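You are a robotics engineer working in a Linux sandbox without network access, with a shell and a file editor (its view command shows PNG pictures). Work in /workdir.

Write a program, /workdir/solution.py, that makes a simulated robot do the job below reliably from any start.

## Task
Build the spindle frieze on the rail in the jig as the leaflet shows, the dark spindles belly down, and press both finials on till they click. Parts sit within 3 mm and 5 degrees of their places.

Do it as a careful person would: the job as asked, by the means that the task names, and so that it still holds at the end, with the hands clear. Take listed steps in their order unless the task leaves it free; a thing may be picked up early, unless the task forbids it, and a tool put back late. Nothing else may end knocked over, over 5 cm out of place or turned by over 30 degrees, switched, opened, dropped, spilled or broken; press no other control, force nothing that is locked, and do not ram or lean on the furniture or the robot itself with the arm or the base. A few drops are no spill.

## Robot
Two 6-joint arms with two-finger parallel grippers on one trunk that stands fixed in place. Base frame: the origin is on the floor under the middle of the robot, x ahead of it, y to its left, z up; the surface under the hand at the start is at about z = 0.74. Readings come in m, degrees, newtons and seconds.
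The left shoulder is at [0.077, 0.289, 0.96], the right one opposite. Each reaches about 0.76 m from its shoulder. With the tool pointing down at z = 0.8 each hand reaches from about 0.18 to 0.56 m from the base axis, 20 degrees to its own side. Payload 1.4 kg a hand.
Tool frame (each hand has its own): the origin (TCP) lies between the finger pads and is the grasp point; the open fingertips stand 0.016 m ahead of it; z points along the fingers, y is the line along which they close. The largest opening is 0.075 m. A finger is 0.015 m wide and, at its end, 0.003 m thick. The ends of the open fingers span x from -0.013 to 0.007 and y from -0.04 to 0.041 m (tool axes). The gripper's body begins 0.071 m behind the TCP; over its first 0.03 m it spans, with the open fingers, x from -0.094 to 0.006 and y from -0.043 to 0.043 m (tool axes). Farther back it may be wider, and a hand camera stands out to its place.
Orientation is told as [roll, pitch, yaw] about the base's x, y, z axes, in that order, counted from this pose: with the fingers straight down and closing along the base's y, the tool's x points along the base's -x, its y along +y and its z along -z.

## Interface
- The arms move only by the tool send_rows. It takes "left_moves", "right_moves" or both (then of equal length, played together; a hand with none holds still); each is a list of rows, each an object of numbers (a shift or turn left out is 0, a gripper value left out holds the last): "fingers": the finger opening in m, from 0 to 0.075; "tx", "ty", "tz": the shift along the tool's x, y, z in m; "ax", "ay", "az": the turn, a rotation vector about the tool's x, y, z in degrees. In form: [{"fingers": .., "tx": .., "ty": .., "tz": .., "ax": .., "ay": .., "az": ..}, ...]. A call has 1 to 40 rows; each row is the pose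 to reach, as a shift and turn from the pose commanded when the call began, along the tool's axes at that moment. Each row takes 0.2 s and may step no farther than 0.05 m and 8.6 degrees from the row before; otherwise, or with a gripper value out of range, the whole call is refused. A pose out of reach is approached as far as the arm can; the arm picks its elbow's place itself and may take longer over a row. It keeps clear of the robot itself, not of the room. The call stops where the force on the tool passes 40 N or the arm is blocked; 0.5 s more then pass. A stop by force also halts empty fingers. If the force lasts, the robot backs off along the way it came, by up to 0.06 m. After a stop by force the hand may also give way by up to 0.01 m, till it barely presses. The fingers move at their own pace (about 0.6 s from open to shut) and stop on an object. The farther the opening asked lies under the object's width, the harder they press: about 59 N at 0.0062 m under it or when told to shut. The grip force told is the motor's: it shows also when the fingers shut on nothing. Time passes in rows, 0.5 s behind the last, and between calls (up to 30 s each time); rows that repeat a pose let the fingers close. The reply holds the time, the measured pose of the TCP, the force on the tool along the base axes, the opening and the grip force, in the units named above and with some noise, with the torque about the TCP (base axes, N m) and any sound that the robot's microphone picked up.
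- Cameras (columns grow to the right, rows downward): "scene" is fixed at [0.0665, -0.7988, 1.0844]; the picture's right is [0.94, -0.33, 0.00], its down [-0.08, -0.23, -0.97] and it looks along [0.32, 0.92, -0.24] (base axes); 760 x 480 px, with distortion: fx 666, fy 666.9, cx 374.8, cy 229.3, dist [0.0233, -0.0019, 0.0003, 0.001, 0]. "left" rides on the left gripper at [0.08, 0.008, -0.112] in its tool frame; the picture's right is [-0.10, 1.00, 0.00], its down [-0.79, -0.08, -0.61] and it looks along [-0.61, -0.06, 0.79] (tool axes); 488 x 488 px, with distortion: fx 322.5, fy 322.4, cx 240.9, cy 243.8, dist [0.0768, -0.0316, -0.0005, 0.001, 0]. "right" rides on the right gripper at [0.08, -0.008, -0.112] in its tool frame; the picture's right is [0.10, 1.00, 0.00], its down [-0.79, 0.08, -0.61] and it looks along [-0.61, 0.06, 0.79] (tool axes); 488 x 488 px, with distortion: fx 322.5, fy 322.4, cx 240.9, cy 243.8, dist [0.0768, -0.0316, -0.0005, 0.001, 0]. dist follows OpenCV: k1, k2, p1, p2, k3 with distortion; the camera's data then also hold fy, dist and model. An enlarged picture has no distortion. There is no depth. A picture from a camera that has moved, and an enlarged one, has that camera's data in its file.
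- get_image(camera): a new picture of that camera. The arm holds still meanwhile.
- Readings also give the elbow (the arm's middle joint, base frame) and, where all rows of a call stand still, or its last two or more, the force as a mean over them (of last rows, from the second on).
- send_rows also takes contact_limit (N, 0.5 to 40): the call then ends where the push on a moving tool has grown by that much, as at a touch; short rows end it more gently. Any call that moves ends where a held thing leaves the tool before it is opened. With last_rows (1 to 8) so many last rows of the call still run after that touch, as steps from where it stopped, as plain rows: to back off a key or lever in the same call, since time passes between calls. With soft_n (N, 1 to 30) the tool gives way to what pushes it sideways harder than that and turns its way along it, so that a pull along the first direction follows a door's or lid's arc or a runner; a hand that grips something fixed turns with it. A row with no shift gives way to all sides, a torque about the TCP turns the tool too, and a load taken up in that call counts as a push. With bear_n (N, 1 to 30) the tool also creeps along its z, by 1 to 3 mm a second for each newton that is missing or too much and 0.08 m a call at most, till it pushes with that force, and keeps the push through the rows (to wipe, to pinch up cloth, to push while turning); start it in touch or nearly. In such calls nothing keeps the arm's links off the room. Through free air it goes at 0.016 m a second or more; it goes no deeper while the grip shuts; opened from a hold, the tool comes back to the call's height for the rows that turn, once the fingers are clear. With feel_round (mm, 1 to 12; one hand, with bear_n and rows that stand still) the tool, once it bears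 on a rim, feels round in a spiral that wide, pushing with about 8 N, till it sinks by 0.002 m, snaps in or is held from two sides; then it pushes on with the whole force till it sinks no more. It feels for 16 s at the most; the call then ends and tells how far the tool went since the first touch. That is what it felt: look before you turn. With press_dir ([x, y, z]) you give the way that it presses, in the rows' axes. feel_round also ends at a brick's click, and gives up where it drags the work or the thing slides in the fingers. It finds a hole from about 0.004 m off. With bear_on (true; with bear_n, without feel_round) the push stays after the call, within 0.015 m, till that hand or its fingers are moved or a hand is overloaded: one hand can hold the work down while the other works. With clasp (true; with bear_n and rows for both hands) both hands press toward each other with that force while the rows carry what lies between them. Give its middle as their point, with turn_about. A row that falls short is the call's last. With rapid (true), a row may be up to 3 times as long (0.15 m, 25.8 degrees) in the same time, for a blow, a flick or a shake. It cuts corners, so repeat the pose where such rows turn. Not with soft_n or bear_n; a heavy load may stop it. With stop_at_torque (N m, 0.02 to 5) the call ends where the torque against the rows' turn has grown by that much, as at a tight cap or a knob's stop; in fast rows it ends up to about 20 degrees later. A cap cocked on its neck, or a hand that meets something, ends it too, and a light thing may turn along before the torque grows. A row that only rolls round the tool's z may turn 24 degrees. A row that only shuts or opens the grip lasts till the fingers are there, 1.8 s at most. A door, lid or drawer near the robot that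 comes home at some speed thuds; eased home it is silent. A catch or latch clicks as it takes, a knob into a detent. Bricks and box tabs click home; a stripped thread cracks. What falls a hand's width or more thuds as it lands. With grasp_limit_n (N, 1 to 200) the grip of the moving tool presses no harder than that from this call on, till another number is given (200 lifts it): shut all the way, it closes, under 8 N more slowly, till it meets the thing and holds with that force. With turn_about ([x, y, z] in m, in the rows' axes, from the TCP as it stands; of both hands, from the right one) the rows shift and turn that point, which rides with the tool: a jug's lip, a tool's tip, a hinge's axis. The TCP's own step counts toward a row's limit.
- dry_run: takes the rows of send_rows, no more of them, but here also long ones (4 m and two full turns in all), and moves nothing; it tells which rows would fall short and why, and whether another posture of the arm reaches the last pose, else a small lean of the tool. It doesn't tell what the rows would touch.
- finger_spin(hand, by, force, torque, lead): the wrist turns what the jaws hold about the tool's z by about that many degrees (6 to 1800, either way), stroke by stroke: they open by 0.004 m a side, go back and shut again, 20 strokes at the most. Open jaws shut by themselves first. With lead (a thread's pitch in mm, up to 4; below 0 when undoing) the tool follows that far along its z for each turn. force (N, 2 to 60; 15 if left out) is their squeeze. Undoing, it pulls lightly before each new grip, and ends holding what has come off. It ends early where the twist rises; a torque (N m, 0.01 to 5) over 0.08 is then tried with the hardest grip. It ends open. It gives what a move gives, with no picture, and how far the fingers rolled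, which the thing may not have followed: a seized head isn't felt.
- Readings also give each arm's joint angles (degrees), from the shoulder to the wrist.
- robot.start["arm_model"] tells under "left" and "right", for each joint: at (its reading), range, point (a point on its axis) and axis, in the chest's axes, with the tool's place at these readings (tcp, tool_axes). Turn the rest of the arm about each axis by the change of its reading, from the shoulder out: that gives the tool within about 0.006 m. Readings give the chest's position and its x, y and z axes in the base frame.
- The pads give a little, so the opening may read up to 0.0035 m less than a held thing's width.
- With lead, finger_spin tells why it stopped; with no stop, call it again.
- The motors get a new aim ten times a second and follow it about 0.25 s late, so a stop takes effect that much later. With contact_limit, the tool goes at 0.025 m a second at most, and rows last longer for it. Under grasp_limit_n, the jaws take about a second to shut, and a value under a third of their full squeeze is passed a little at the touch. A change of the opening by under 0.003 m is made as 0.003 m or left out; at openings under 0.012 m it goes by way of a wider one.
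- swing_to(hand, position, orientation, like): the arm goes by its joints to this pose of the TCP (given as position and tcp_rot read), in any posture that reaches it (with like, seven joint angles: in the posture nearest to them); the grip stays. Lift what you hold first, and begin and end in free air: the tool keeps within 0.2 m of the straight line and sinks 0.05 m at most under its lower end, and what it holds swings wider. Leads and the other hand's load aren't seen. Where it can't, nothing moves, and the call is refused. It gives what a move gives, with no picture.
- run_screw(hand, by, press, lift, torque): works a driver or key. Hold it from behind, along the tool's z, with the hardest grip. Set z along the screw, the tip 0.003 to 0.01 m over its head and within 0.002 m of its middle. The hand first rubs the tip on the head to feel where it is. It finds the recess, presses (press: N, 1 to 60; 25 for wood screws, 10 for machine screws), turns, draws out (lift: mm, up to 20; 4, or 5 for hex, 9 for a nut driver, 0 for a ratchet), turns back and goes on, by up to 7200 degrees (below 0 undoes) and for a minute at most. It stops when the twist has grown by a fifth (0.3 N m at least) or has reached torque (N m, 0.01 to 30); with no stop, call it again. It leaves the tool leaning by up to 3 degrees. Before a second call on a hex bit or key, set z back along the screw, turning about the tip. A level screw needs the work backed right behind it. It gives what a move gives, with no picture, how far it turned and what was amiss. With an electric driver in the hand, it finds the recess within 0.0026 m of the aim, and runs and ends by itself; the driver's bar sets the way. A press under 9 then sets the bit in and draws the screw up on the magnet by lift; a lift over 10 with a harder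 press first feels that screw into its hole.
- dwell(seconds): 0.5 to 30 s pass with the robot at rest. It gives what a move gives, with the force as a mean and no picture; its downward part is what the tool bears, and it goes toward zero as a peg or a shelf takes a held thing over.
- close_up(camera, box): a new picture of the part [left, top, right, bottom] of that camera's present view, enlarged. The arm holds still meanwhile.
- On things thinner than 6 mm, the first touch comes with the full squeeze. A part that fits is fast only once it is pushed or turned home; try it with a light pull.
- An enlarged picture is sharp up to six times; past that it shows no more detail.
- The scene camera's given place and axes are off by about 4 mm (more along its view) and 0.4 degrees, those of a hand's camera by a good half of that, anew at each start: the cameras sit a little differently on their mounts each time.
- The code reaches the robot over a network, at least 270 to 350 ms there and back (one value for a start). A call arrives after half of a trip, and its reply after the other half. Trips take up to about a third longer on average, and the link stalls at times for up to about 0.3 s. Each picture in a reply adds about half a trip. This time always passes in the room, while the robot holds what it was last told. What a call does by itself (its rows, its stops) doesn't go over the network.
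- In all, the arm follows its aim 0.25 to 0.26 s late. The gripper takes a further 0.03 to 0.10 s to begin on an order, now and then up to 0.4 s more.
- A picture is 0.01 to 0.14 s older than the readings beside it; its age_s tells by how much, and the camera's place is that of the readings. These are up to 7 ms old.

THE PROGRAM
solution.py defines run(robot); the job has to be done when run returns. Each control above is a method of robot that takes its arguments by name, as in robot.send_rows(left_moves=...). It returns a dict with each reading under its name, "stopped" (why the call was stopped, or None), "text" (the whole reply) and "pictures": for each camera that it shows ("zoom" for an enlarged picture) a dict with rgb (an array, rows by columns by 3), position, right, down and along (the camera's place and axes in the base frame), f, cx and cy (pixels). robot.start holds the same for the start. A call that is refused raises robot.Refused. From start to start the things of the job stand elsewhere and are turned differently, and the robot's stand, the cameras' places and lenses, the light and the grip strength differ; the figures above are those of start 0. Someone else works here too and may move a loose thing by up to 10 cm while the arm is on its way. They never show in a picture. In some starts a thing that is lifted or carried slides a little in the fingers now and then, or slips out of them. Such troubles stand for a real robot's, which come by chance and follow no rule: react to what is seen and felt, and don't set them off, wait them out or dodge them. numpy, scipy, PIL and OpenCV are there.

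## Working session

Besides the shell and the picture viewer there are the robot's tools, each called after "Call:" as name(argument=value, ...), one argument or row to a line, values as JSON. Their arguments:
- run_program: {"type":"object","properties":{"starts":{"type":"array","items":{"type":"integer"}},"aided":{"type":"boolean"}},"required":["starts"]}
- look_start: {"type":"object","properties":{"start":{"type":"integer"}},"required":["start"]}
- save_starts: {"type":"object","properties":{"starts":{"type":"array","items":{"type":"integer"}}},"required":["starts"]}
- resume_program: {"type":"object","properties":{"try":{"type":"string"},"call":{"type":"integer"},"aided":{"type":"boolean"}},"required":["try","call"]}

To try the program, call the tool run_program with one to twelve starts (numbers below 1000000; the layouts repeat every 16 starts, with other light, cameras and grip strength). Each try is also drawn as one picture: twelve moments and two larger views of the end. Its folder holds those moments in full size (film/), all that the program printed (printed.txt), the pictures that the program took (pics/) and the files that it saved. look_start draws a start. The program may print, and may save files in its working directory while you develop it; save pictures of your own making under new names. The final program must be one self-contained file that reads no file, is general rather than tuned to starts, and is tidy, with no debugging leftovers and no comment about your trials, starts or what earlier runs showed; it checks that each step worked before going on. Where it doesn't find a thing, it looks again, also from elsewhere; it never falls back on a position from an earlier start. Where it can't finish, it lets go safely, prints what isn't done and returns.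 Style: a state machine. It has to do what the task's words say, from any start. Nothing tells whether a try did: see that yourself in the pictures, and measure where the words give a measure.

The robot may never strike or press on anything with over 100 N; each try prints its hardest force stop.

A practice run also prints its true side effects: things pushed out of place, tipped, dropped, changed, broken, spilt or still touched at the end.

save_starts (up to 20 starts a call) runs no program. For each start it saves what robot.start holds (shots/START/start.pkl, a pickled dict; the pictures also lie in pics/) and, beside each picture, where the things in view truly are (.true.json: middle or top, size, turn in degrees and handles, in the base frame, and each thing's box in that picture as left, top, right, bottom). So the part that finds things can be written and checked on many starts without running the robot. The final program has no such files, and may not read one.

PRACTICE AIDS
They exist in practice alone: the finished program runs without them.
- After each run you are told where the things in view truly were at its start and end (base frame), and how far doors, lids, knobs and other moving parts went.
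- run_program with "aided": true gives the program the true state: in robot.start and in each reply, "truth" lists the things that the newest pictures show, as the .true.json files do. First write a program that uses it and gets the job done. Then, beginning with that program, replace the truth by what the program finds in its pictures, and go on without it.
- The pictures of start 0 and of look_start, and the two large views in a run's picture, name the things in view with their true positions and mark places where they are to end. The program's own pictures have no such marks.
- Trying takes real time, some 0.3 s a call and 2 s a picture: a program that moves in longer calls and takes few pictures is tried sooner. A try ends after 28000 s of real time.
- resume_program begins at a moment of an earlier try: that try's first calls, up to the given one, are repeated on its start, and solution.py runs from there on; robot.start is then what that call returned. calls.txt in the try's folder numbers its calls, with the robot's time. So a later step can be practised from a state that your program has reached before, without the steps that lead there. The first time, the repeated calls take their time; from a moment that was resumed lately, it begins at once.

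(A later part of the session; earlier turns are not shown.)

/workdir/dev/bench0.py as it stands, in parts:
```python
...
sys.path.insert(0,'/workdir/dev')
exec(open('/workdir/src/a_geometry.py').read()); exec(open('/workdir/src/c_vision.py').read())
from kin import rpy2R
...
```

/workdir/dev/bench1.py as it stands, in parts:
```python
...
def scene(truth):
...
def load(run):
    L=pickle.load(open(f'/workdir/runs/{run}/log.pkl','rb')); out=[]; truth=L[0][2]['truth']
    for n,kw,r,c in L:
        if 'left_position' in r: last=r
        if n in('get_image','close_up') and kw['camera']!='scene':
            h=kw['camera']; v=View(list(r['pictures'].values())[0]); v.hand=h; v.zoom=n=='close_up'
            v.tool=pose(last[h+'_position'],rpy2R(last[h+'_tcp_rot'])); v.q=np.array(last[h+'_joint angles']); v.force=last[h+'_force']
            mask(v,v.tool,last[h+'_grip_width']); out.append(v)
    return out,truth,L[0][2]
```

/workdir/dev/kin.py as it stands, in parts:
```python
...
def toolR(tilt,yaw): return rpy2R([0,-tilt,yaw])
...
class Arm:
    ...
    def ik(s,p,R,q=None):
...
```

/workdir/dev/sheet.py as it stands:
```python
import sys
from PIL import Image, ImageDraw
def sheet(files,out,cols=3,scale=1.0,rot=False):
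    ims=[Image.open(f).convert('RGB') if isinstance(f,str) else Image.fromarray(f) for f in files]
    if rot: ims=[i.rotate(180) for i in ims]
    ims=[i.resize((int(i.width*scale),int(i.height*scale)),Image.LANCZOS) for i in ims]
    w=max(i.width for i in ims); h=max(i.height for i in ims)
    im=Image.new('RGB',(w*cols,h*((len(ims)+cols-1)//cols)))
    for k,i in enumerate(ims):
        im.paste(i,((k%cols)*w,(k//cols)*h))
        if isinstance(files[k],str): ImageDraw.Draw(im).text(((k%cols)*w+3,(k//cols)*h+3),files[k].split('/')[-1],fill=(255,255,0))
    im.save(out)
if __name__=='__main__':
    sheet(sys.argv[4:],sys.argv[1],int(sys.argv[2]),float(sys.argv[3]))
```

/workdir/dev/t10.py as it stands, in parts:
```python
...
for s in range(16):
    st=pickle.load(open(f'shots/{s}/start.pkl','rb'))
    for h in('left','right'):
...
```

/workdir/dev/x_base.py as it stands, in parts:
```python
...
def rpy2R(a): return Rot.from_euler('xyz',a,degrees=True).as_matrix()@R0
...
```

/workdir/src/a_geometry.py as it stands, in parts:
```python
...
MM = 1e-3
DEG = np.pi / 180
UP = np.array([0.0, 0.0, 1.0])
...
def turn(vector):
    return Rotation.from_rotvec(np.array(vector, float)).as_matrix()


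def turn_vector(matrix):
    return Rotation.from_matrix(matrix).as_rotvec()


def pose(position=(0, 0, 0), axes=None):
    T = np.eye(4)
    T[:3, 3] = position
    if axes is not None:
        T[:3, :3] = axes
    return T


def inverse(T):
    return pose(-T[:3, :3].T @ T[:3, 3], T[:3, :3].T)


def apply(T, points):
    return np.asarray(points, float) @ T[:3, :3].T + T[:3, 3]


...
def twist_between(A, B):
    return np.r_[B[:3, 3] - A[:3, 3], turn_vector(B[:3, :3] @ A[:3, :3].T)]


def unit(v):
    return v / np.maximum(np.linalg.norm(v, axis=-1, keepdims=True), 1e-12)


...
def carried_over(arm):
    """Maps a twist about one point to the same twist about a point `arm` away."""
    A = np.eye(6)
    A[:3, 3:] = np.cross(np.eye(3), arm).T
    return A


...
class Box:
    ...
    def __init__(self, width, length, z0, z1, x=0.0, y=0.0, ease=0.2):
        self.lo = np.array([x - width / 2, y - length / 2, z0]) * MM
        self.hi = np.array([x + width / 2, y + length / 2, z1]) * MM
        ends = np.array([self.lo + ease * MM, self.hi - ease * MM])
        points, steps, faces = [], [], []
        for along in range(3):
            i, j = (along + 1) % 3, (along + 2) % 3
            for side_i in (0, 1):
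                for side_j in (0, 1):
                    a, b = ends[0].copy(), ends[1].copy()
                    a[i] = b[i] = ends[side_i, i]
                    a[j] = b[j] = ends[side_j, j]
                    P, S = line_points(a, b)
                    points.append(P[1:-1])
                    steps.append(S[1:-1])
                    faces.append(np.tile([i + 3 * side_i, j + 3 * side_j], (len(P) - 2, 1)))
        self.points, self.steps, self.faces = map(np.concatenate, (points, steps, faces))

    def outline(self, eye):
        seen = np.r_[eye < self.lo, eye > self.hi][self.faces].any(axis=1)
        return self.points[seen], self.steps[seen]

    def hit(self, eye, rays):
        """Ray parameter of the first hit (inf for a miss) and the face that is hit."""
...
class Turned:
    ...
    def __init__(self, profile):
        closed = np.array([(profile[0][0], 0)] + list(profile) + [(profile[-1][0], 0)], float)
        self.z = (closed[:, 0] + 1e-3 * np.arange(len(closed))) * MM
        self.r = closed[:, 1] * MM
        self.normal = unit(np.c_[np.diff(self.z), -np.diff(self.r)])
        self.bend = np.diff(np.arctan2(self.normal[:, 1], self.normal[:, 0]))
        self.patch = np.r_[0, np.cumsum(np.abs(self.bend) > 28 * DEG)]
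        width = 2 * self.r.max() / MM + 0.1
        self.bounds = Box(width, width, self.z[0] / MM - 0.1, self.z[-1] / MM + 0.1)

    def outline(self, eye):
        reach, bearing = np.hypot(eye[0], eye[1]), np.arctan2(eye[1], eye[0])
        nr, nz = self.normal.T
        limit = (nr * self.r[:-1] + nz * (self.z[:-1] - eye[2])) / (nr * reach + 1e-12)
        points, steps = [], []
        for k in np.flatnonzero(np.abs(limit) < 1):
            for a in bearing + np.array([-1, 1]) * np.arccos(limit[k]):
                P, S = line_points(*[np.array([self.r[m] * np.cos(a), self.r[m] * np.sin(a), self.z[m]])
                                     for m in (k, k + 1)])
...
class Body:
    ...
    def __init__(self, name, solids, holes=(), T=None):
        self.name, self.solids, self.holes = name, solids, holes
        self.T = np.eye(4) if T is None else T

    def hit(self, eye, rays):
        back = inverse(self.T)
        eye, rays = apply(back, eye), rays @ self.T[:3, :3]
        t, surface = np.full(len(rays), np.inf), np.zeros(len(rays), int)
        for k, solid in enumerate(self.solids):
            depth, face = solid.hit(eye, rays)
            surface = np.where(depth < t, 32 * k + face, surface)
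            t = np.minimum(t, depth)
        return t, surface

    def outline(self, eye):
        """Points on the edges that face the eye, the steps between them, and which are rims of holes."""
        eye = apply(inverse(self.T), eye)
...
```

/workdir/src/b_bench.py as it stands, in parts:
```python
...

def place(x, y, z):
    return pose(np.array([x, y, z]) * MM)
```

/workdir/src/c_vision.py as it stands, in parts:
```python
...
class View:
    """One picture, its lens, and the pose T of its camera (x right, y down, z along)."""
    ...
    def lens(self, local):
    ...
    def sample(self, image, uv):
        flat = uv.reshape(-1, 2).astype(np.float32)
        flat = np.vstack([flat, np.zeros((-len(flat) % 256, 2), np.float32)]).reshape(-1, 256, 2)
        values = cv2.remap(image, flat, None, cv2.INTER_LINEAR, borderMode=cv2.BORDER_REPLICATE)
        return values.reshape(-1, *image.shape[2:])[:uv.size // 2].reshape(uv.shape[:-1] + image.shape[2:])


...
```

View /workdir/pics/a.png

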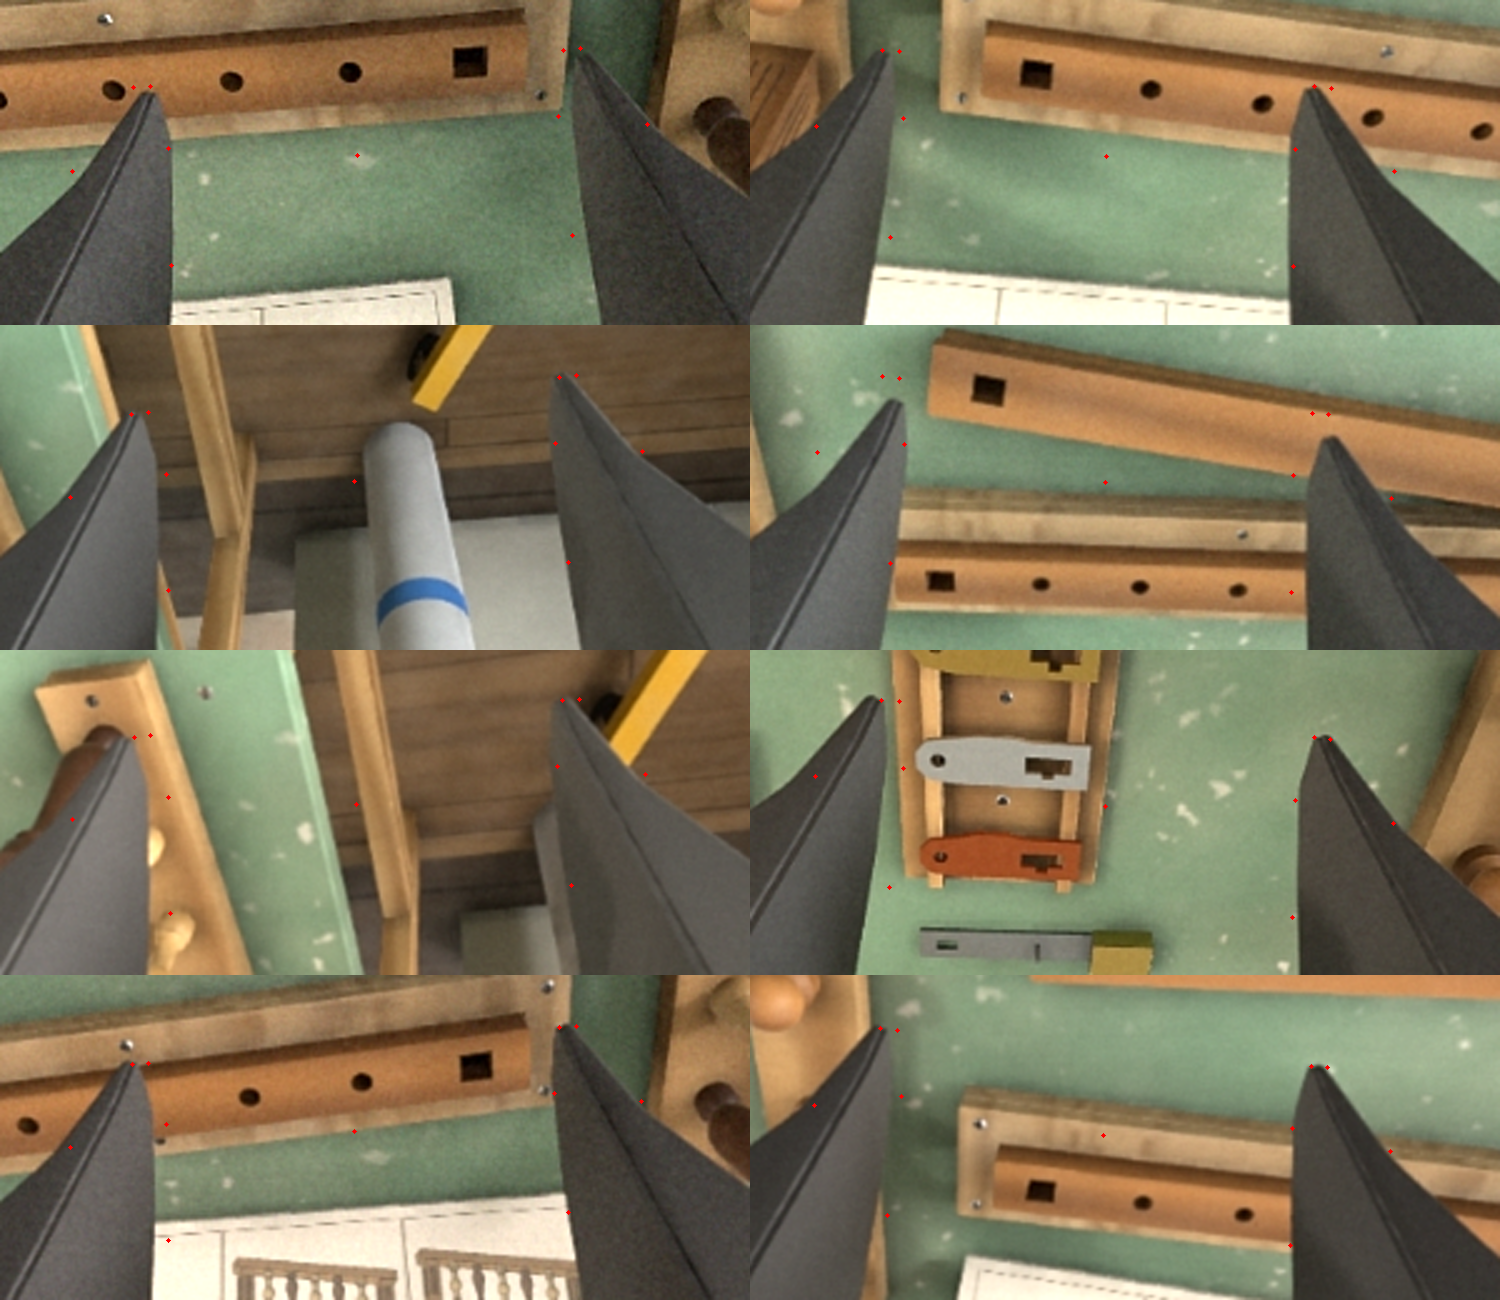

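```bash
cd /workdir; cat > dev/t11.py <<'EOF'
from bench1 import *
from sheet import sheet
np.set_printoptions(precision=2,suppress=True,linewidth=200)
LINE=np.array([(7,14,-24),(7,7,-8),(7,2.5,16),(7,0,16),(-7,0,16),(-22,0,0),(-40,0,-16)],float)
N=[8,14,3,6,10,10]
def pts(LINE,w):
    P=np.vstack([np.linspace(a,b,n+2)[1:-1] for a,b,n in zip(LINE[:-1],LINE[1:],N)]); S=np.repeat(unit(np.diff(LINE,axis=0)),N,axis=0)
    P=P+[0,w*500,0]; m=np.array([1,-1,1])
    return np.vstack([P,P*m])*MM,np.vstack([S,-S*m])*MM*.1
data=[]
for s in range(16):
    st=pickle.load(open(f'shots/{s}/start.pkl','rb'))
    for h in('left','right'):
        v=View(st['pictures'][h]); tool=pose(st[h+'_position'],rpy2R(st[h+'_tcp_rot'])); data.append((v,inverse(v.read)@tool,st[h+'_grip_width']))
def cal(v,C,w,LINE):
    P,S=pts(LINE,w); uv=v.lens(apply(C,P)); t=unit(v.lens(apply(C,P+S))-uv); n=t[:,::-1]*[1,-1]
    best=np.zeros(3); grid=np.stack(np.meshgrid(*[np.arange(-6,7)]*3),-1).reshape(-1,3)
    for step,blur in((1.2,1.8),(.3,.9),(.08,.8)):
        im=cv2.GaussianBlur(v.rgb,(0,0),blur); tries=best+grid*step*MM
        at=v.lens(apply(C,(P[None]+tries[:,None]).reshape(-1,3))).reshape(len(tries),-1,2)
        d=v.sample(im,at+n*blur)-v.sample(im,at-n*blur)
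        sc=np.tanh(np.linalg.norm(d,axis=2)/40).mean(1); best=tries[sc.argmax()]
    at=v.lens(apply(C,P+best)); o=np.arange(-12,13)*.25
    g=np.linalg.norm(v.sample(im,at[:,None]+n[:,None]*(o[:,None]+.8))-v.sample(im,at[:,None]+n[:,None]*(o[:,None]-.8)),axis=2)
    return best,sc.max(),o[g.argmax(1)],g.max(1),n,at
for it in range(5):
    H=np.eye(LINE.size)*.5; gg=np.zeros(LINE.size); B=[];Sc=[];ims=[]
    for v,C,w in data:
        b,sc,off,st,n,at=cal(v,C,w,LINE); B.append(b); Sc.append(sc)
        J=np.array([np.sum((v.lens(apply(C,pts(LINE+e.reshape(-1,3)*.01,w)[0]+b))-at)*n,axis=1)/.01 for e in np.eye(LINE.size)]).T
        wt=(st>15)/(1+off**2); H+=J.T@(J*wt[:,None]); gg+=J.T@(wt*off)
        im=cv2.resize(np.clip(v.rgb[170:300,100:400]*1.6,0,255).astype(np.uint8),None,fx=2.5,fy=2.5,interpolation=cv2.INTER_CUBIC)
        for u in at: cv2.circle(im,tuple(np.round((u-[100,170]+.5)*2.5-.5).astype(int)),1,(255,0,0),-1)
        ims.append(im)
    fix=np.zeros_like(LINE); fix[3:,1]=1e7; fix[:4,0]=1e7; fix[[0,-1],2]=1e7; H+=np.diag(fix.ravel())
    B=np.array(B)/MM; LINE+=np.linalg.solve(H,gg).reshape(-1,3); m=np.median(B,axis=0); print(it,m,B.std(0),np.mean(Sc),min(Sc))
print(LINE); print(np.c_[B,Sc].T); print(B[::2].mean(0),B[1::2].mean(0))
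sheet([ims[i] for i in np.argsort(Sc)[[0,1,2,3,10,20]]],'pics/a.png',2)
EOF
python3 dev/t11.py
```

```text
0 [ 0.53  0.19 -4.13] [1.61 1.35 1.77] 0.5152858 0.34035274
1 [ 0.56  0.26 -4.05] [1.53 1.29 1.65] 0.62716585 0.38019395
2 [ 0.52  0.26 -4.04] [1.56 1.27 1.74] 0.6701068 0.39435464
3 [ 0.52  0.26 -3.92] [1.55 1.27 1.73] 0.6687198 0.3902105
4 [ 0.52  0.26 -3.92] [1.55 1.27 1.73] 0.66674227 0.3880033
[[  7.    13.45 -24.  ]
 [  7.     6.98  -8.65]
 [  7.     2.25  17.87]
 [  7.    -0.    17.96]
 [ -4.44  -0.    19.83]
 [-18.82   0.     3.17]
 [-30.81   0.   -16.  ]]
[[ 0.82  0.    0.82 -2.18  2.26 -0.68  1.38 -1.12 -0.52  1.94  2.92  3.82  0.9  -0.6   0.52 -1.96  1.96  1.88  1.72 -0.46  0.46  0.52  0.44  0.68 -3.    3.9  -0.08  2.02 -0.3   0.52  0.    1.04]
 [ 1.5  -1.58  0.76  1.66  0.76 -1.04 -0.96  1.34  1.06  2.4  -2.02 -1.58 -0.68  1.12  0.14  0.68 -1.2  -1.28 -1.2  -0.3  -0.38  2.32 -0.46  0.52  0.38  0.08  1.72  0.6   2.7   0.9  -1.58 -0.52]
 [-4.04 -1.2  -2.92 -5.02 -9.48 -3.66 -2.04 -6.46 -4.8  -3.8  -5.26 -6.6  -4.2  -4.36 -2.48 -2.46 -3.46 -3.7  -3.   -5.08 -5.48 -5.84 -2.6  -2.26 -0.52 -2.84 -5.38 -4.12 -2.84 -3.44 -4.94 -4.7 ]
 [ 0.59  0.69  0.54  0.81  0.51  0.71  0.51  0.67  0.57  0.82  0.39  0.78  0.64  0.8   0.72  0.69  0.64  0.67  0.73  0.72  0.65  0.81  0.61  0.67  0.72  0.63  0.59  0.79  0.56  0.81  0.61  0.68]]
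[ 0.64  0.03 -3.96] [ 0.58  0.33 -4.1 ]
```

View /workdir/pics/a.png

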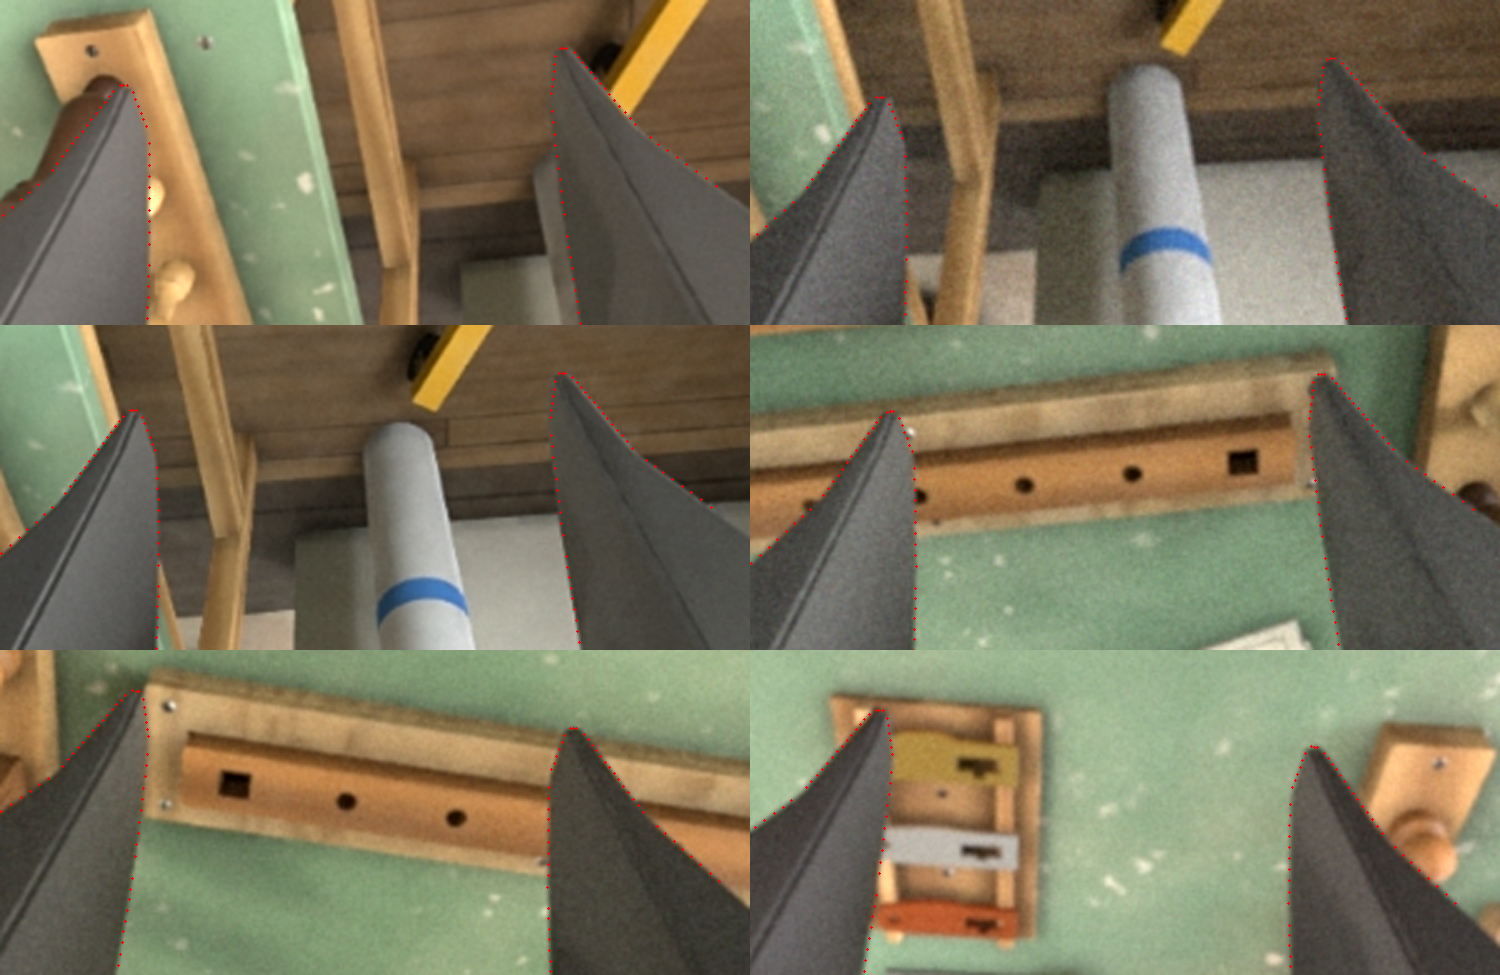

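```bash
cd /workdir; cat > dev/t12.py <<'EOF'
from bench1 import *
from sheet import sheet
st=pickle.load(open('shots/0/start.pkl','rb')); v=View(st['pictures']['scene'])
for u in[(322,435),(225,240),(150,385),(0,205),(322,478)]:
    d=v.T[:3,:3]@np.r_[(np.array(u)-v.centre)/v.f,1]
    print(u,[np.round(v.T[:3,3]+d*(z-v.T[2,3])/d[2],3) for z in(.88,.893)])
sheet([glob.glob(f'shots/{s}/pics/*scene.png')[0] for s in(9,10,11,3)],'pics/a.png',2)
EOF
python3 dev/t12.py; ls runs/005_start0/film
```

```text
(322, 435) [array([ 0.151, -0.469,  0.88 ]), array([ 0.145, -0.49 ,  0.893])]
(225, 240) [array([ 0.153, -0.013,  0.88 ]), array([ 0.148, -0.063,  0.893])]
(150, 385) [array([ 0.06 , -0.373,  0.88 ]), array([ 0.06 , -0.4  ,  0.893])]
(0, 205) [array([-0.138,  0.304,  0.88 ]), array([-0.125,  0.234,  0.893])]
(322, 478) [array([ 0.14 , -0.508,  0.88 ]), array([ 0.136, -0.527,  0.893])]
00_0s.png
01_12s.png
02_23s.png
03_28s.png
04_40s.png
05_55s.png
06_68s.png
07_78s.png
08_90s.png
09_96s.png
10_109s.png
11_120s.png
```

View /workdir/pics/a.png

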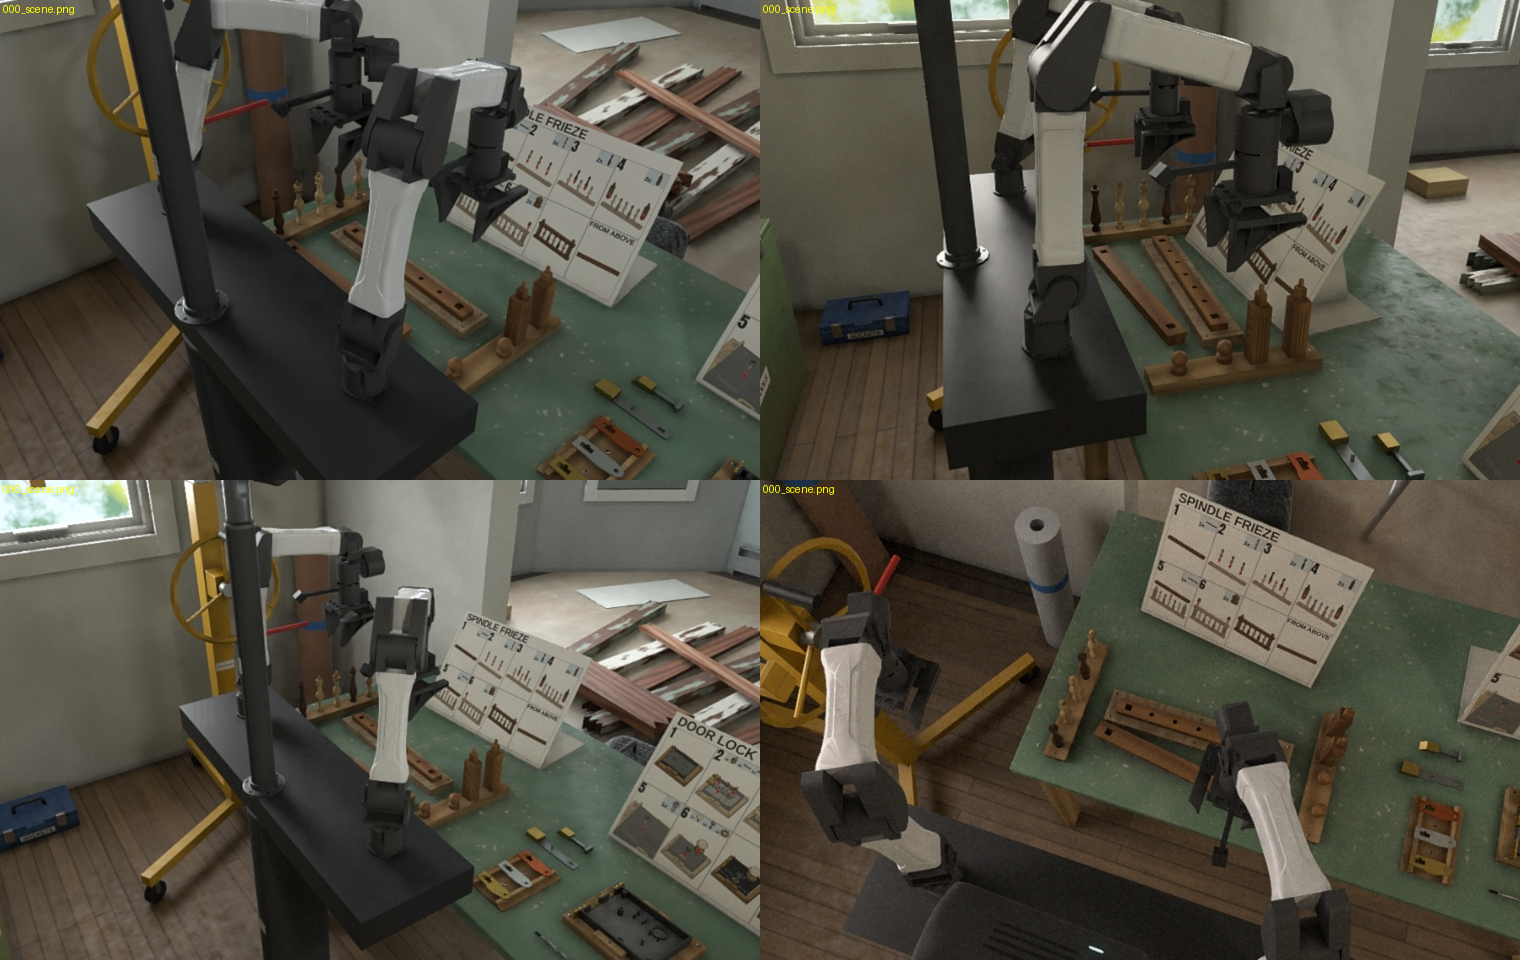

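View /workdir/runs/005_start0/film.png

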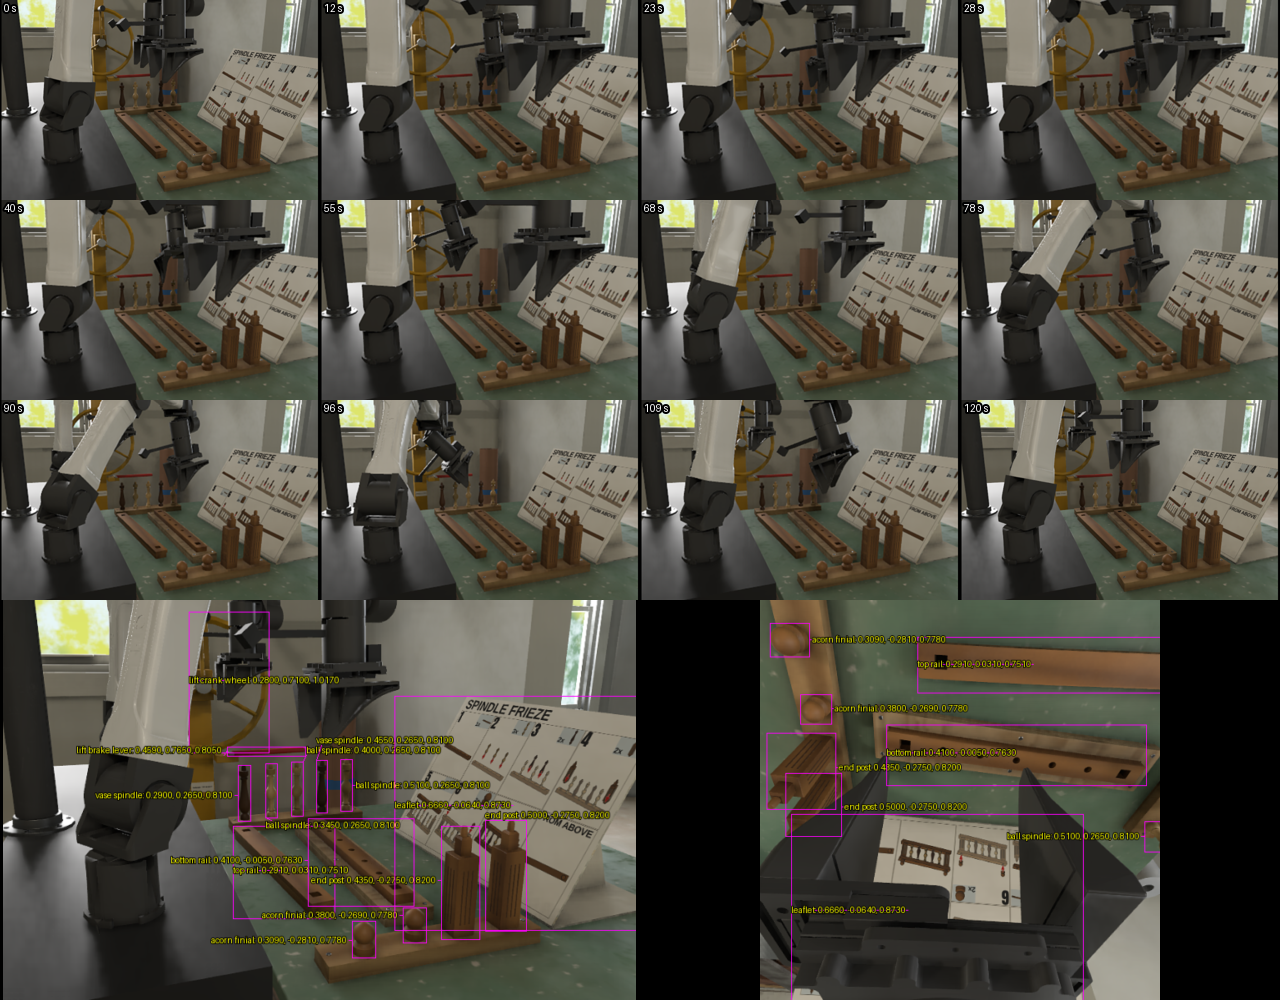

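```bash
cd /workdir; cat > dev/t13.py <<'EOF'
from bench1 import *
from kin import Arm
np.set_printoptions(precision=2,suppress=True,linewidth=220)
D=pickle.load(open('dev/err.pkl','rb'))
for run in('005_start0','005_start7')[:1]:
  L=pickle.load(open(f'runs/{run}/log.pkl','rb'))
  cmds=[c for n,kw,r,c in L if n in('get_image','close_up') and kw['camera']!='scene']
  for h,rg in(('left',range(4,17)),('right',range(31,44))):
    arm=Arm(L[0][2],h); st=L[0][2]
    M=np.mean([inverse(D[run,i]['tool'])@D[run,i]['read'] for i in rg],axis=0); M=pose(M[:3,3],Rotation.from_matrix(M[:3,:3]).as_matrix())
    print(h,'mount scatter',np.std([twist_between(M,inverse(D[run,i]['tool'])@D[run,i]['read']) for i in rg],axis=0)/np.r_[[MM]*3,[DEG]*3])
    for i in rg:
        d=D[run,i]; ik=lambda T:np.degrees(arm.ik(T[:3,3],T[:3,:3])[0])
        qc=ik(pose(*cmds[i][h])); qr=ik(d['read']@inverse(M)); Tt=d['T']@inverse(M); qt=ik(Tt)
        if i==rg[0]: q0=qt-qr; ql=qc
        print(i,'dcmd',qc-ql,'read-cmd',qr-qc,'true-read',qt-qr-q0,'tcp true-cmd',(Tt[:3,3]-cmds[i][h][0])/MM); ql=qc
EOF
python3 dev/t13.py
```

```text
left mount scatter [0.27 0.22 0.27 0.05 0.05 0.09]
4 dcmd [0. 0. 0. 0. 0. 0.] read-cmd [ 0.09 -0.29  0.34  0.09 -0.02 -0.17] true-read [0. 0. 0. 0. 0. 0.] tcp true-cmd [-0.77  3.66 -1.88]
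5 dcmd [ 10.57  15.96 -26.52  11.6    1.51  10.51] read-cmd [ 0.1  -0.41  0.8  -0.4  -0.05 -0.15] true-read [-0.06  0.84 -1.46  0.83  0.09 -0.13] tcp true-cmd [ 0.99  4.32 -4.45]
6 dcmd [-0.38  1.32 -2.35  0.98 -0.05 -0.38] read-cmd [ 0.12 -0.54  0.89 -0.6  -0.01  0.09] true-read [-0.04  1.06 -2.    1.15  0.08 -0.12] tcp true-cmd [ 1.54  3.31 -3.33]
7 dcmd [ 0.38 -1.32  2.35 -0.98  0.05  0.38] read-cmd [ 0.03 -0.26  0.79 -0.27 -0.05 -0.15] true-read [-0.33  1.06 -1.83  1.05  0.09 -0.15] tcp true-cmd [ 2.43  6.57 -5.62]
8 dcmd [-0.47 -1.09  1.92 -0.88 -0.06 -0.46] read-cmd [ 0.04 -0.22  0.81 -0.35  0.01 -0.  ] true-read [-0.04  0.78 -1.29  0.77  0.1  -0.11] tcp true-cmd [ 0.81  4.98 -6.03]
9 dcmd [ 0.47  1.09 -1.92  0.88  0.06  0.46] read-cmd [-0.02 -0.34  0.68 -0.57 -0.06 -0.21] true-read [-0.4   0.99 -1.85  1.08  0.05 -0.2 ] tcp true-cmd [ 4.39  6.17 -4.02]
10 dcmd [-0.    0.12 -1.35  1.23 -0.   -0.  ] read-cmd [-0.08 -0.26  0.43 -0.38 -0.05 -0.26] true-read [-0.3   1.02 -1.86  1.05  0.08 -0.12] tcp true-cmd [ 4.4   5.95 -3.77]
11 dcmd [ 0.   -0.12  1.35 -1.23  0.    0.  ] read-cmd [ 0.02 -0.16  0.48 -0.17 -0.03 -0.16] true-read [-0.33  0.91 -1.58  0.93  0.06 -0.16] tcp true-cmd [ 2.81  6.39 -5.01]
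12 dcmd [-0.07 -0.02  0.03  0.33  0.38  2.93] read-cmd [-0.04  0.06  0.05  0.02 -0.25 -0.21] true-read [-0.2   0.93 -1.65  0.95  0.07 -0.16] tcp true-cmd [ 2.65  5.03 -4.73]
13 dcmd [ 0.07  0.02 -0.03 -0.33 -0.38 -2.93] read-cmd [-0.02  0.06 -0.1   0.16 -0.05  0.11] true-read [-0.27  0.8  -1.46  0.85  0.11 -0.04] tcp true-cmd [ 3.25  5.64 -3.88]
14 dcmd [ 0.71 -3.13  5.45 -4.56  2.02  0.4 ] read-cmd [-0.01 -0.07  0.48 -0.13 -0.03  0.01] true-read [-0.41  0.6  -0.92  0.54  0.02 -0.22] tcp true-cmd [ 2.93  7.23 -6.14]
15 dcmd [-0.71  3.13 -5.45  4.56 -2.02 -0.4 ] read-cmd [ 0.03 -0.61  1.22 -0.85  0.31  0.19] true-read [-0.07  0.83 -1.54  0.89  0.13 -0.16] tcp true-cmd [ 2.55  5.08 -4.33]
16 dcmd [  6.08 -16.16  27.18 -17.51   7.85   4.73] read-cmd [ 0.04  0.47 -0.48  0.52  0.02 -0.  ] true-read [-0.2  -0.22  0.74 -0.4   0.05 -0.39] tcp true-cmd [ 1.72  5.86 -6.35]
right mount scatter [0.33 0.25 0.26 0.04 0.05 0.05]
31 dcmd [0. 0. 0. 0. 0. 0.] read-cmd [ 0.09 -0.19  0.14 -0.06 -0.06 -0.14] true-read [0. 0. 0. 0. 0. 0.] tcp true-cmd [-0.72  3.37  3.36]
32 dcmd [ 10.84  15.   -24.59  10.62   1.57  10.77] read-cmd [-0.01 -0.   -0.37  0.17 -0.07 -0.25] true-read [ 0.02  0.23  0.04 -0.18  0.09 -0.1 ] tcp true-cmd [-0.22  4.4   3.32]
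33 dcmd [-0.38  1.25 -2.18  0.89 -0.05 -0.38] read-cmd [ 0.12 -0.05 -0.15  0.02 -0.01  0.1 ] true-read [ 0.09  0.27 -0.03 -0.13  0.1  -0.08] tcp true-cmd [-1.21  5.74  2.79]
34 dcmd [ 0.38 -1.25  2.18 -0.89  0.05  0.38] read-cmd [-0.01  0.1  -0.01  0.1  -0.06 -0.17] true-read [-0.17  0.44 -0.18 -0.06  0.08 -0.09] tcp true-cmd [-0.03  2.6   0.28]
35 dcmd [ 0.47  1.04 -1.83  0.83  0.06  0.47] read-cmd [ 0.08 -0.14  0.16 -0.18 -0.07 -0.07] true-read [-0.23  0.31 -0.08 -0.13  0.12 -0.13] tcp true-cmd [0.32 3.33 1.94]
36 dcmd [-0.47 -1.04  1.83 -0.83 -0.06 -0.47] read-cmd [ 0.16  0.21 -0.26  0.25 -0.01  0.2 ] true-read [ 0.08  0.39 -0.11 -0.11  0.12 -0.09] tcp true-cmd [-1.85  5.42  0.61]
37 dcmd [ 0.    0.07 -1.26  1.19  0.    0.  ] read-cmd [ 0.1  -0.    0.22 -0.17 -0.01  0.16] true-read [ 0.07  0.36 -0.09 -0.08  0.09 -0.08] tcp true-cmd [-1.68  4.95  0.25]
38 dcmd [-0.   -0.07  1.26 -1.19 -0.   -0.  ] read-cmd [ 0.11 -0.13  0.33 -0.04 -0.01  0.13] true-read [ 0.05  0.41 -0.15 -0.07  0.13 -0.04] tcp true-cmd [-2.1   4.29  0.7 ]
39 dcmd [ 0.07  0.02 -0.02 -0.31 -0.41 -2.91] read-cmd [ 0.02 -0.13  0.03  0.08  0.05  0.1 ] true-read [ 0.05  0.33 -0.17 -0.07  0.16 -0.06] tcp true-cmd [-0.73  4.15  2.68]
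40 dcmd [-0.07 -0.02  0.02  0.31  0.41  2.91] read-cmd [ 0.03 -0.14  0.47 -0.24 -0.08 -0.21] true-read [ 0.09  0.33 -0.08 -0.07  0.09 -0.1 ] tcp true-cmd [-2.1   4.08  0.38]
41 dcmd [ 0.7  -2.98  5.11 -4.4   1.99  0.4 ] read-cmd [-0.01  0.17 -0.12  0.16 -0.18 -0.03] true-read [-0.18  0.35 -0.13 -0.01  0.13 -0.1 ] tcp true-cmd [-0.38  2.66  0.92]
42 dcmd [-0.7   2.98 -5.11  4.4  -1.99 -0.4 ] read-cmd [ 0.12 -0.56  0.83 -0.72  0.16  0.24] true-read [ 0.09  0.32 -0.12 -0.08  0.17 -0.08] tcp true-cmd [-1.1   4.96  2.28]
43 dcmd [  6.07 -15.76  26.11 -16.96   7.74   4.71] read-cmd [ 0.    0.24 -0.13  0.13 -0.03 -0.19] true-read [ 0.28  0.53 -0.47  0.32  0.29 -0.01] tcp true-cmd [-2.22  4.16  0.97]
```

```bash
cd /workdir; cp -r src src_old0; python3 - <<'EOF'
s=open('src/a_geometry.py').read()
a=s.index('def pose('); b=s.index('def unit(')
s=s[:a]+'''def pose(position=(0, 0, 0), axes=np.eye(3)):
    T = np.zeros(np.broadcast_shapes(np.shape(position)[:-1], np.shape(axes)[:-2]) + (4, 4))
    T[..., :3, :3], T[..., :3, 3], T[..., 3, 3] = axes, position, 1
    return T


def inverse(T):
    return pose(-T[:3, :3].T @ T[:3, 3], T[:3, :3].T)


def apply(T, points):
    return np.asarray(points, float) @ T[:3, :3].T + T[:3, 3]


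def moved(T, twist):
    return pose(T[..., :3, 3] + twist[..., :3], turn(twist[..., 3:]) @ T[..., :3, :3])


def shifted(T, shift):
    return pose(T[..., :3, 3] + shift, T[..., :3, :3])


def twist_between(A, B):
    turning = B[..., :3, :3] @ np.swapaxes(A[..., :3, :3], -1, -2)
    return np.concatenate([B[..., :3, 3] - A[..., :3, 3], turn_vector(turning)], axis=-1)


def place(x, y, z):
    return pose(np.array([x, y, z]) * MM)


def spun(angles):
    return pose(axes=turn(np.multiply.outer(angles, UP)))


def pointing(tilt, yaw):
    """Axes of a tool that leans its fingers forward from straight down by tilt, heading yaw."""
    return turn(np.multiply.outer(yaw, UP)) @ turn(np.multiply.outer(np.pi - tilt, [0, 1, 0]))


def glide(A, B, shares):
    return moved(A, np.outer(shares, twist_between(A, B)))


def length(v):
    return np.linalg.norm(v, axis=-1)


'''+s[b:]
s=s.replace('''    A = np.eye(6)
    A[:3, 3:] = np.cross(np.eye(3), arm).T
    return A
''','''    A = np.tile(np.eye(6), np.shape(arm)[:-1] + (1, 1))
    A[..., :3, 3:] = np.cross(np.asarray(arm)[..., None, :], np.eye(3))
    return A
''')
s=s.replace('''        self.points, self.steps, self.faces = map(np.concatenate, (points, steps, faces))
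''','''        self.points, self.steps, self.faces = map(np.concatenate, (points, steps, faces))
        self.skin = np.concatenate([np.linspace(P[0], P[-1], len(P) // 14 + 2) for P in points])

    def distance(self, points):
        out = np.maximum(self.lo - points, points - self.hi)
        return length(np.maximum(out, 0)) + np.minimum(out.max(axis=1), 0)
''')
s=s.replace('''self.z[-1] / MM + 0.1)
''','''self.z[-1] / MM + 0.1)
        self.lo, self.hi = self.bounds.lo, self.bounds.hi
        a = np.arange(6) * np.pi / 3
        self.skin = np.concatenate([np.c_[r * np.cos(a), r * np.sin(a), z + 0 * a] for z, r in profile]) * MM

    def distance(self, points):
        out = length(points[:, :2])[:, None] - self.r
        inside = length(points[:, :2]) < np.interp(points[:, 2], self.z, self.r)
        return np.hypot(np.maximum(out, 0), points[:, 2:] - self.z).min(axis=1) * ~inside - MM * inside
''')
s=s.replace('''        self.T = np.eye(4) if T is None else T
''','''        self.T = np.eye(4) if T is None else T
        self.skin = np.concatenate([solid.skin for solid in solids])

    def distance(self, points, horizon):
        """How far each point is from the body, where that is under the horizon."""
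        nearest = np.full(len(points), horizon)
        around = apply(self.T, self.skin)
        close = np.flatnonzero(points[:, 2] < around[:, 2].max() + horizon)
        local = apply(inverse(self.T), points[close])
        for solid in self.solids:
            near = ((local > solid.lo - horizon) & (local < solid.hi + horizon)).all(axis=1)
            nearest[close[near]] = np.minimum(nearest[close[near]], solid.distance(local[near]))
        return nearest
''')
open('src/a_geometry.py','w').write(s)
s=open('src/b_bench.py').read()
s=s[:s.index('def place(')].rstrip()+'\n'
open('src/b_bench.py','w').write(s)
EOF
python3 - <<'EOF'
import numpy as np
exec(open('/workdir/src/a_geometry.py').read())
import sys; sys.path.insert(0,'/workdir/dev')
from kin import toolR
print(np.abs(pointing(20*DEG,30*DEG)-toolR(20,30)).max())
a=np.array([.1,.2,.3]); w=np.array([.01,-.02,.03]); print(carried_over(a)@np.r_[0,0,0,w], np.cross(w,a))
import scipy; print(scipy.__version__, np.__version__)
import time
R=turn(np.random.randn(1000,3)); t=time.time(); turn_vector(R); print(time.time()-t); t=time.time(); turn(np.random.randn(1000,3)); print(time.time()-t)
t=time.time()
for i in range(100): turn_vector(R[0]); turn(a)
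print((time.time()-t)/100)
EOF
```

```text
2.220446049250313e-16
[-0.012  0.     0.004  0.01  -0.02   0.03 ] [-0.012  0.     0.004]
1.16.1 2.3.5
0.001605987548828125
0.00018978118896484375
4.470348358154297e-05
```

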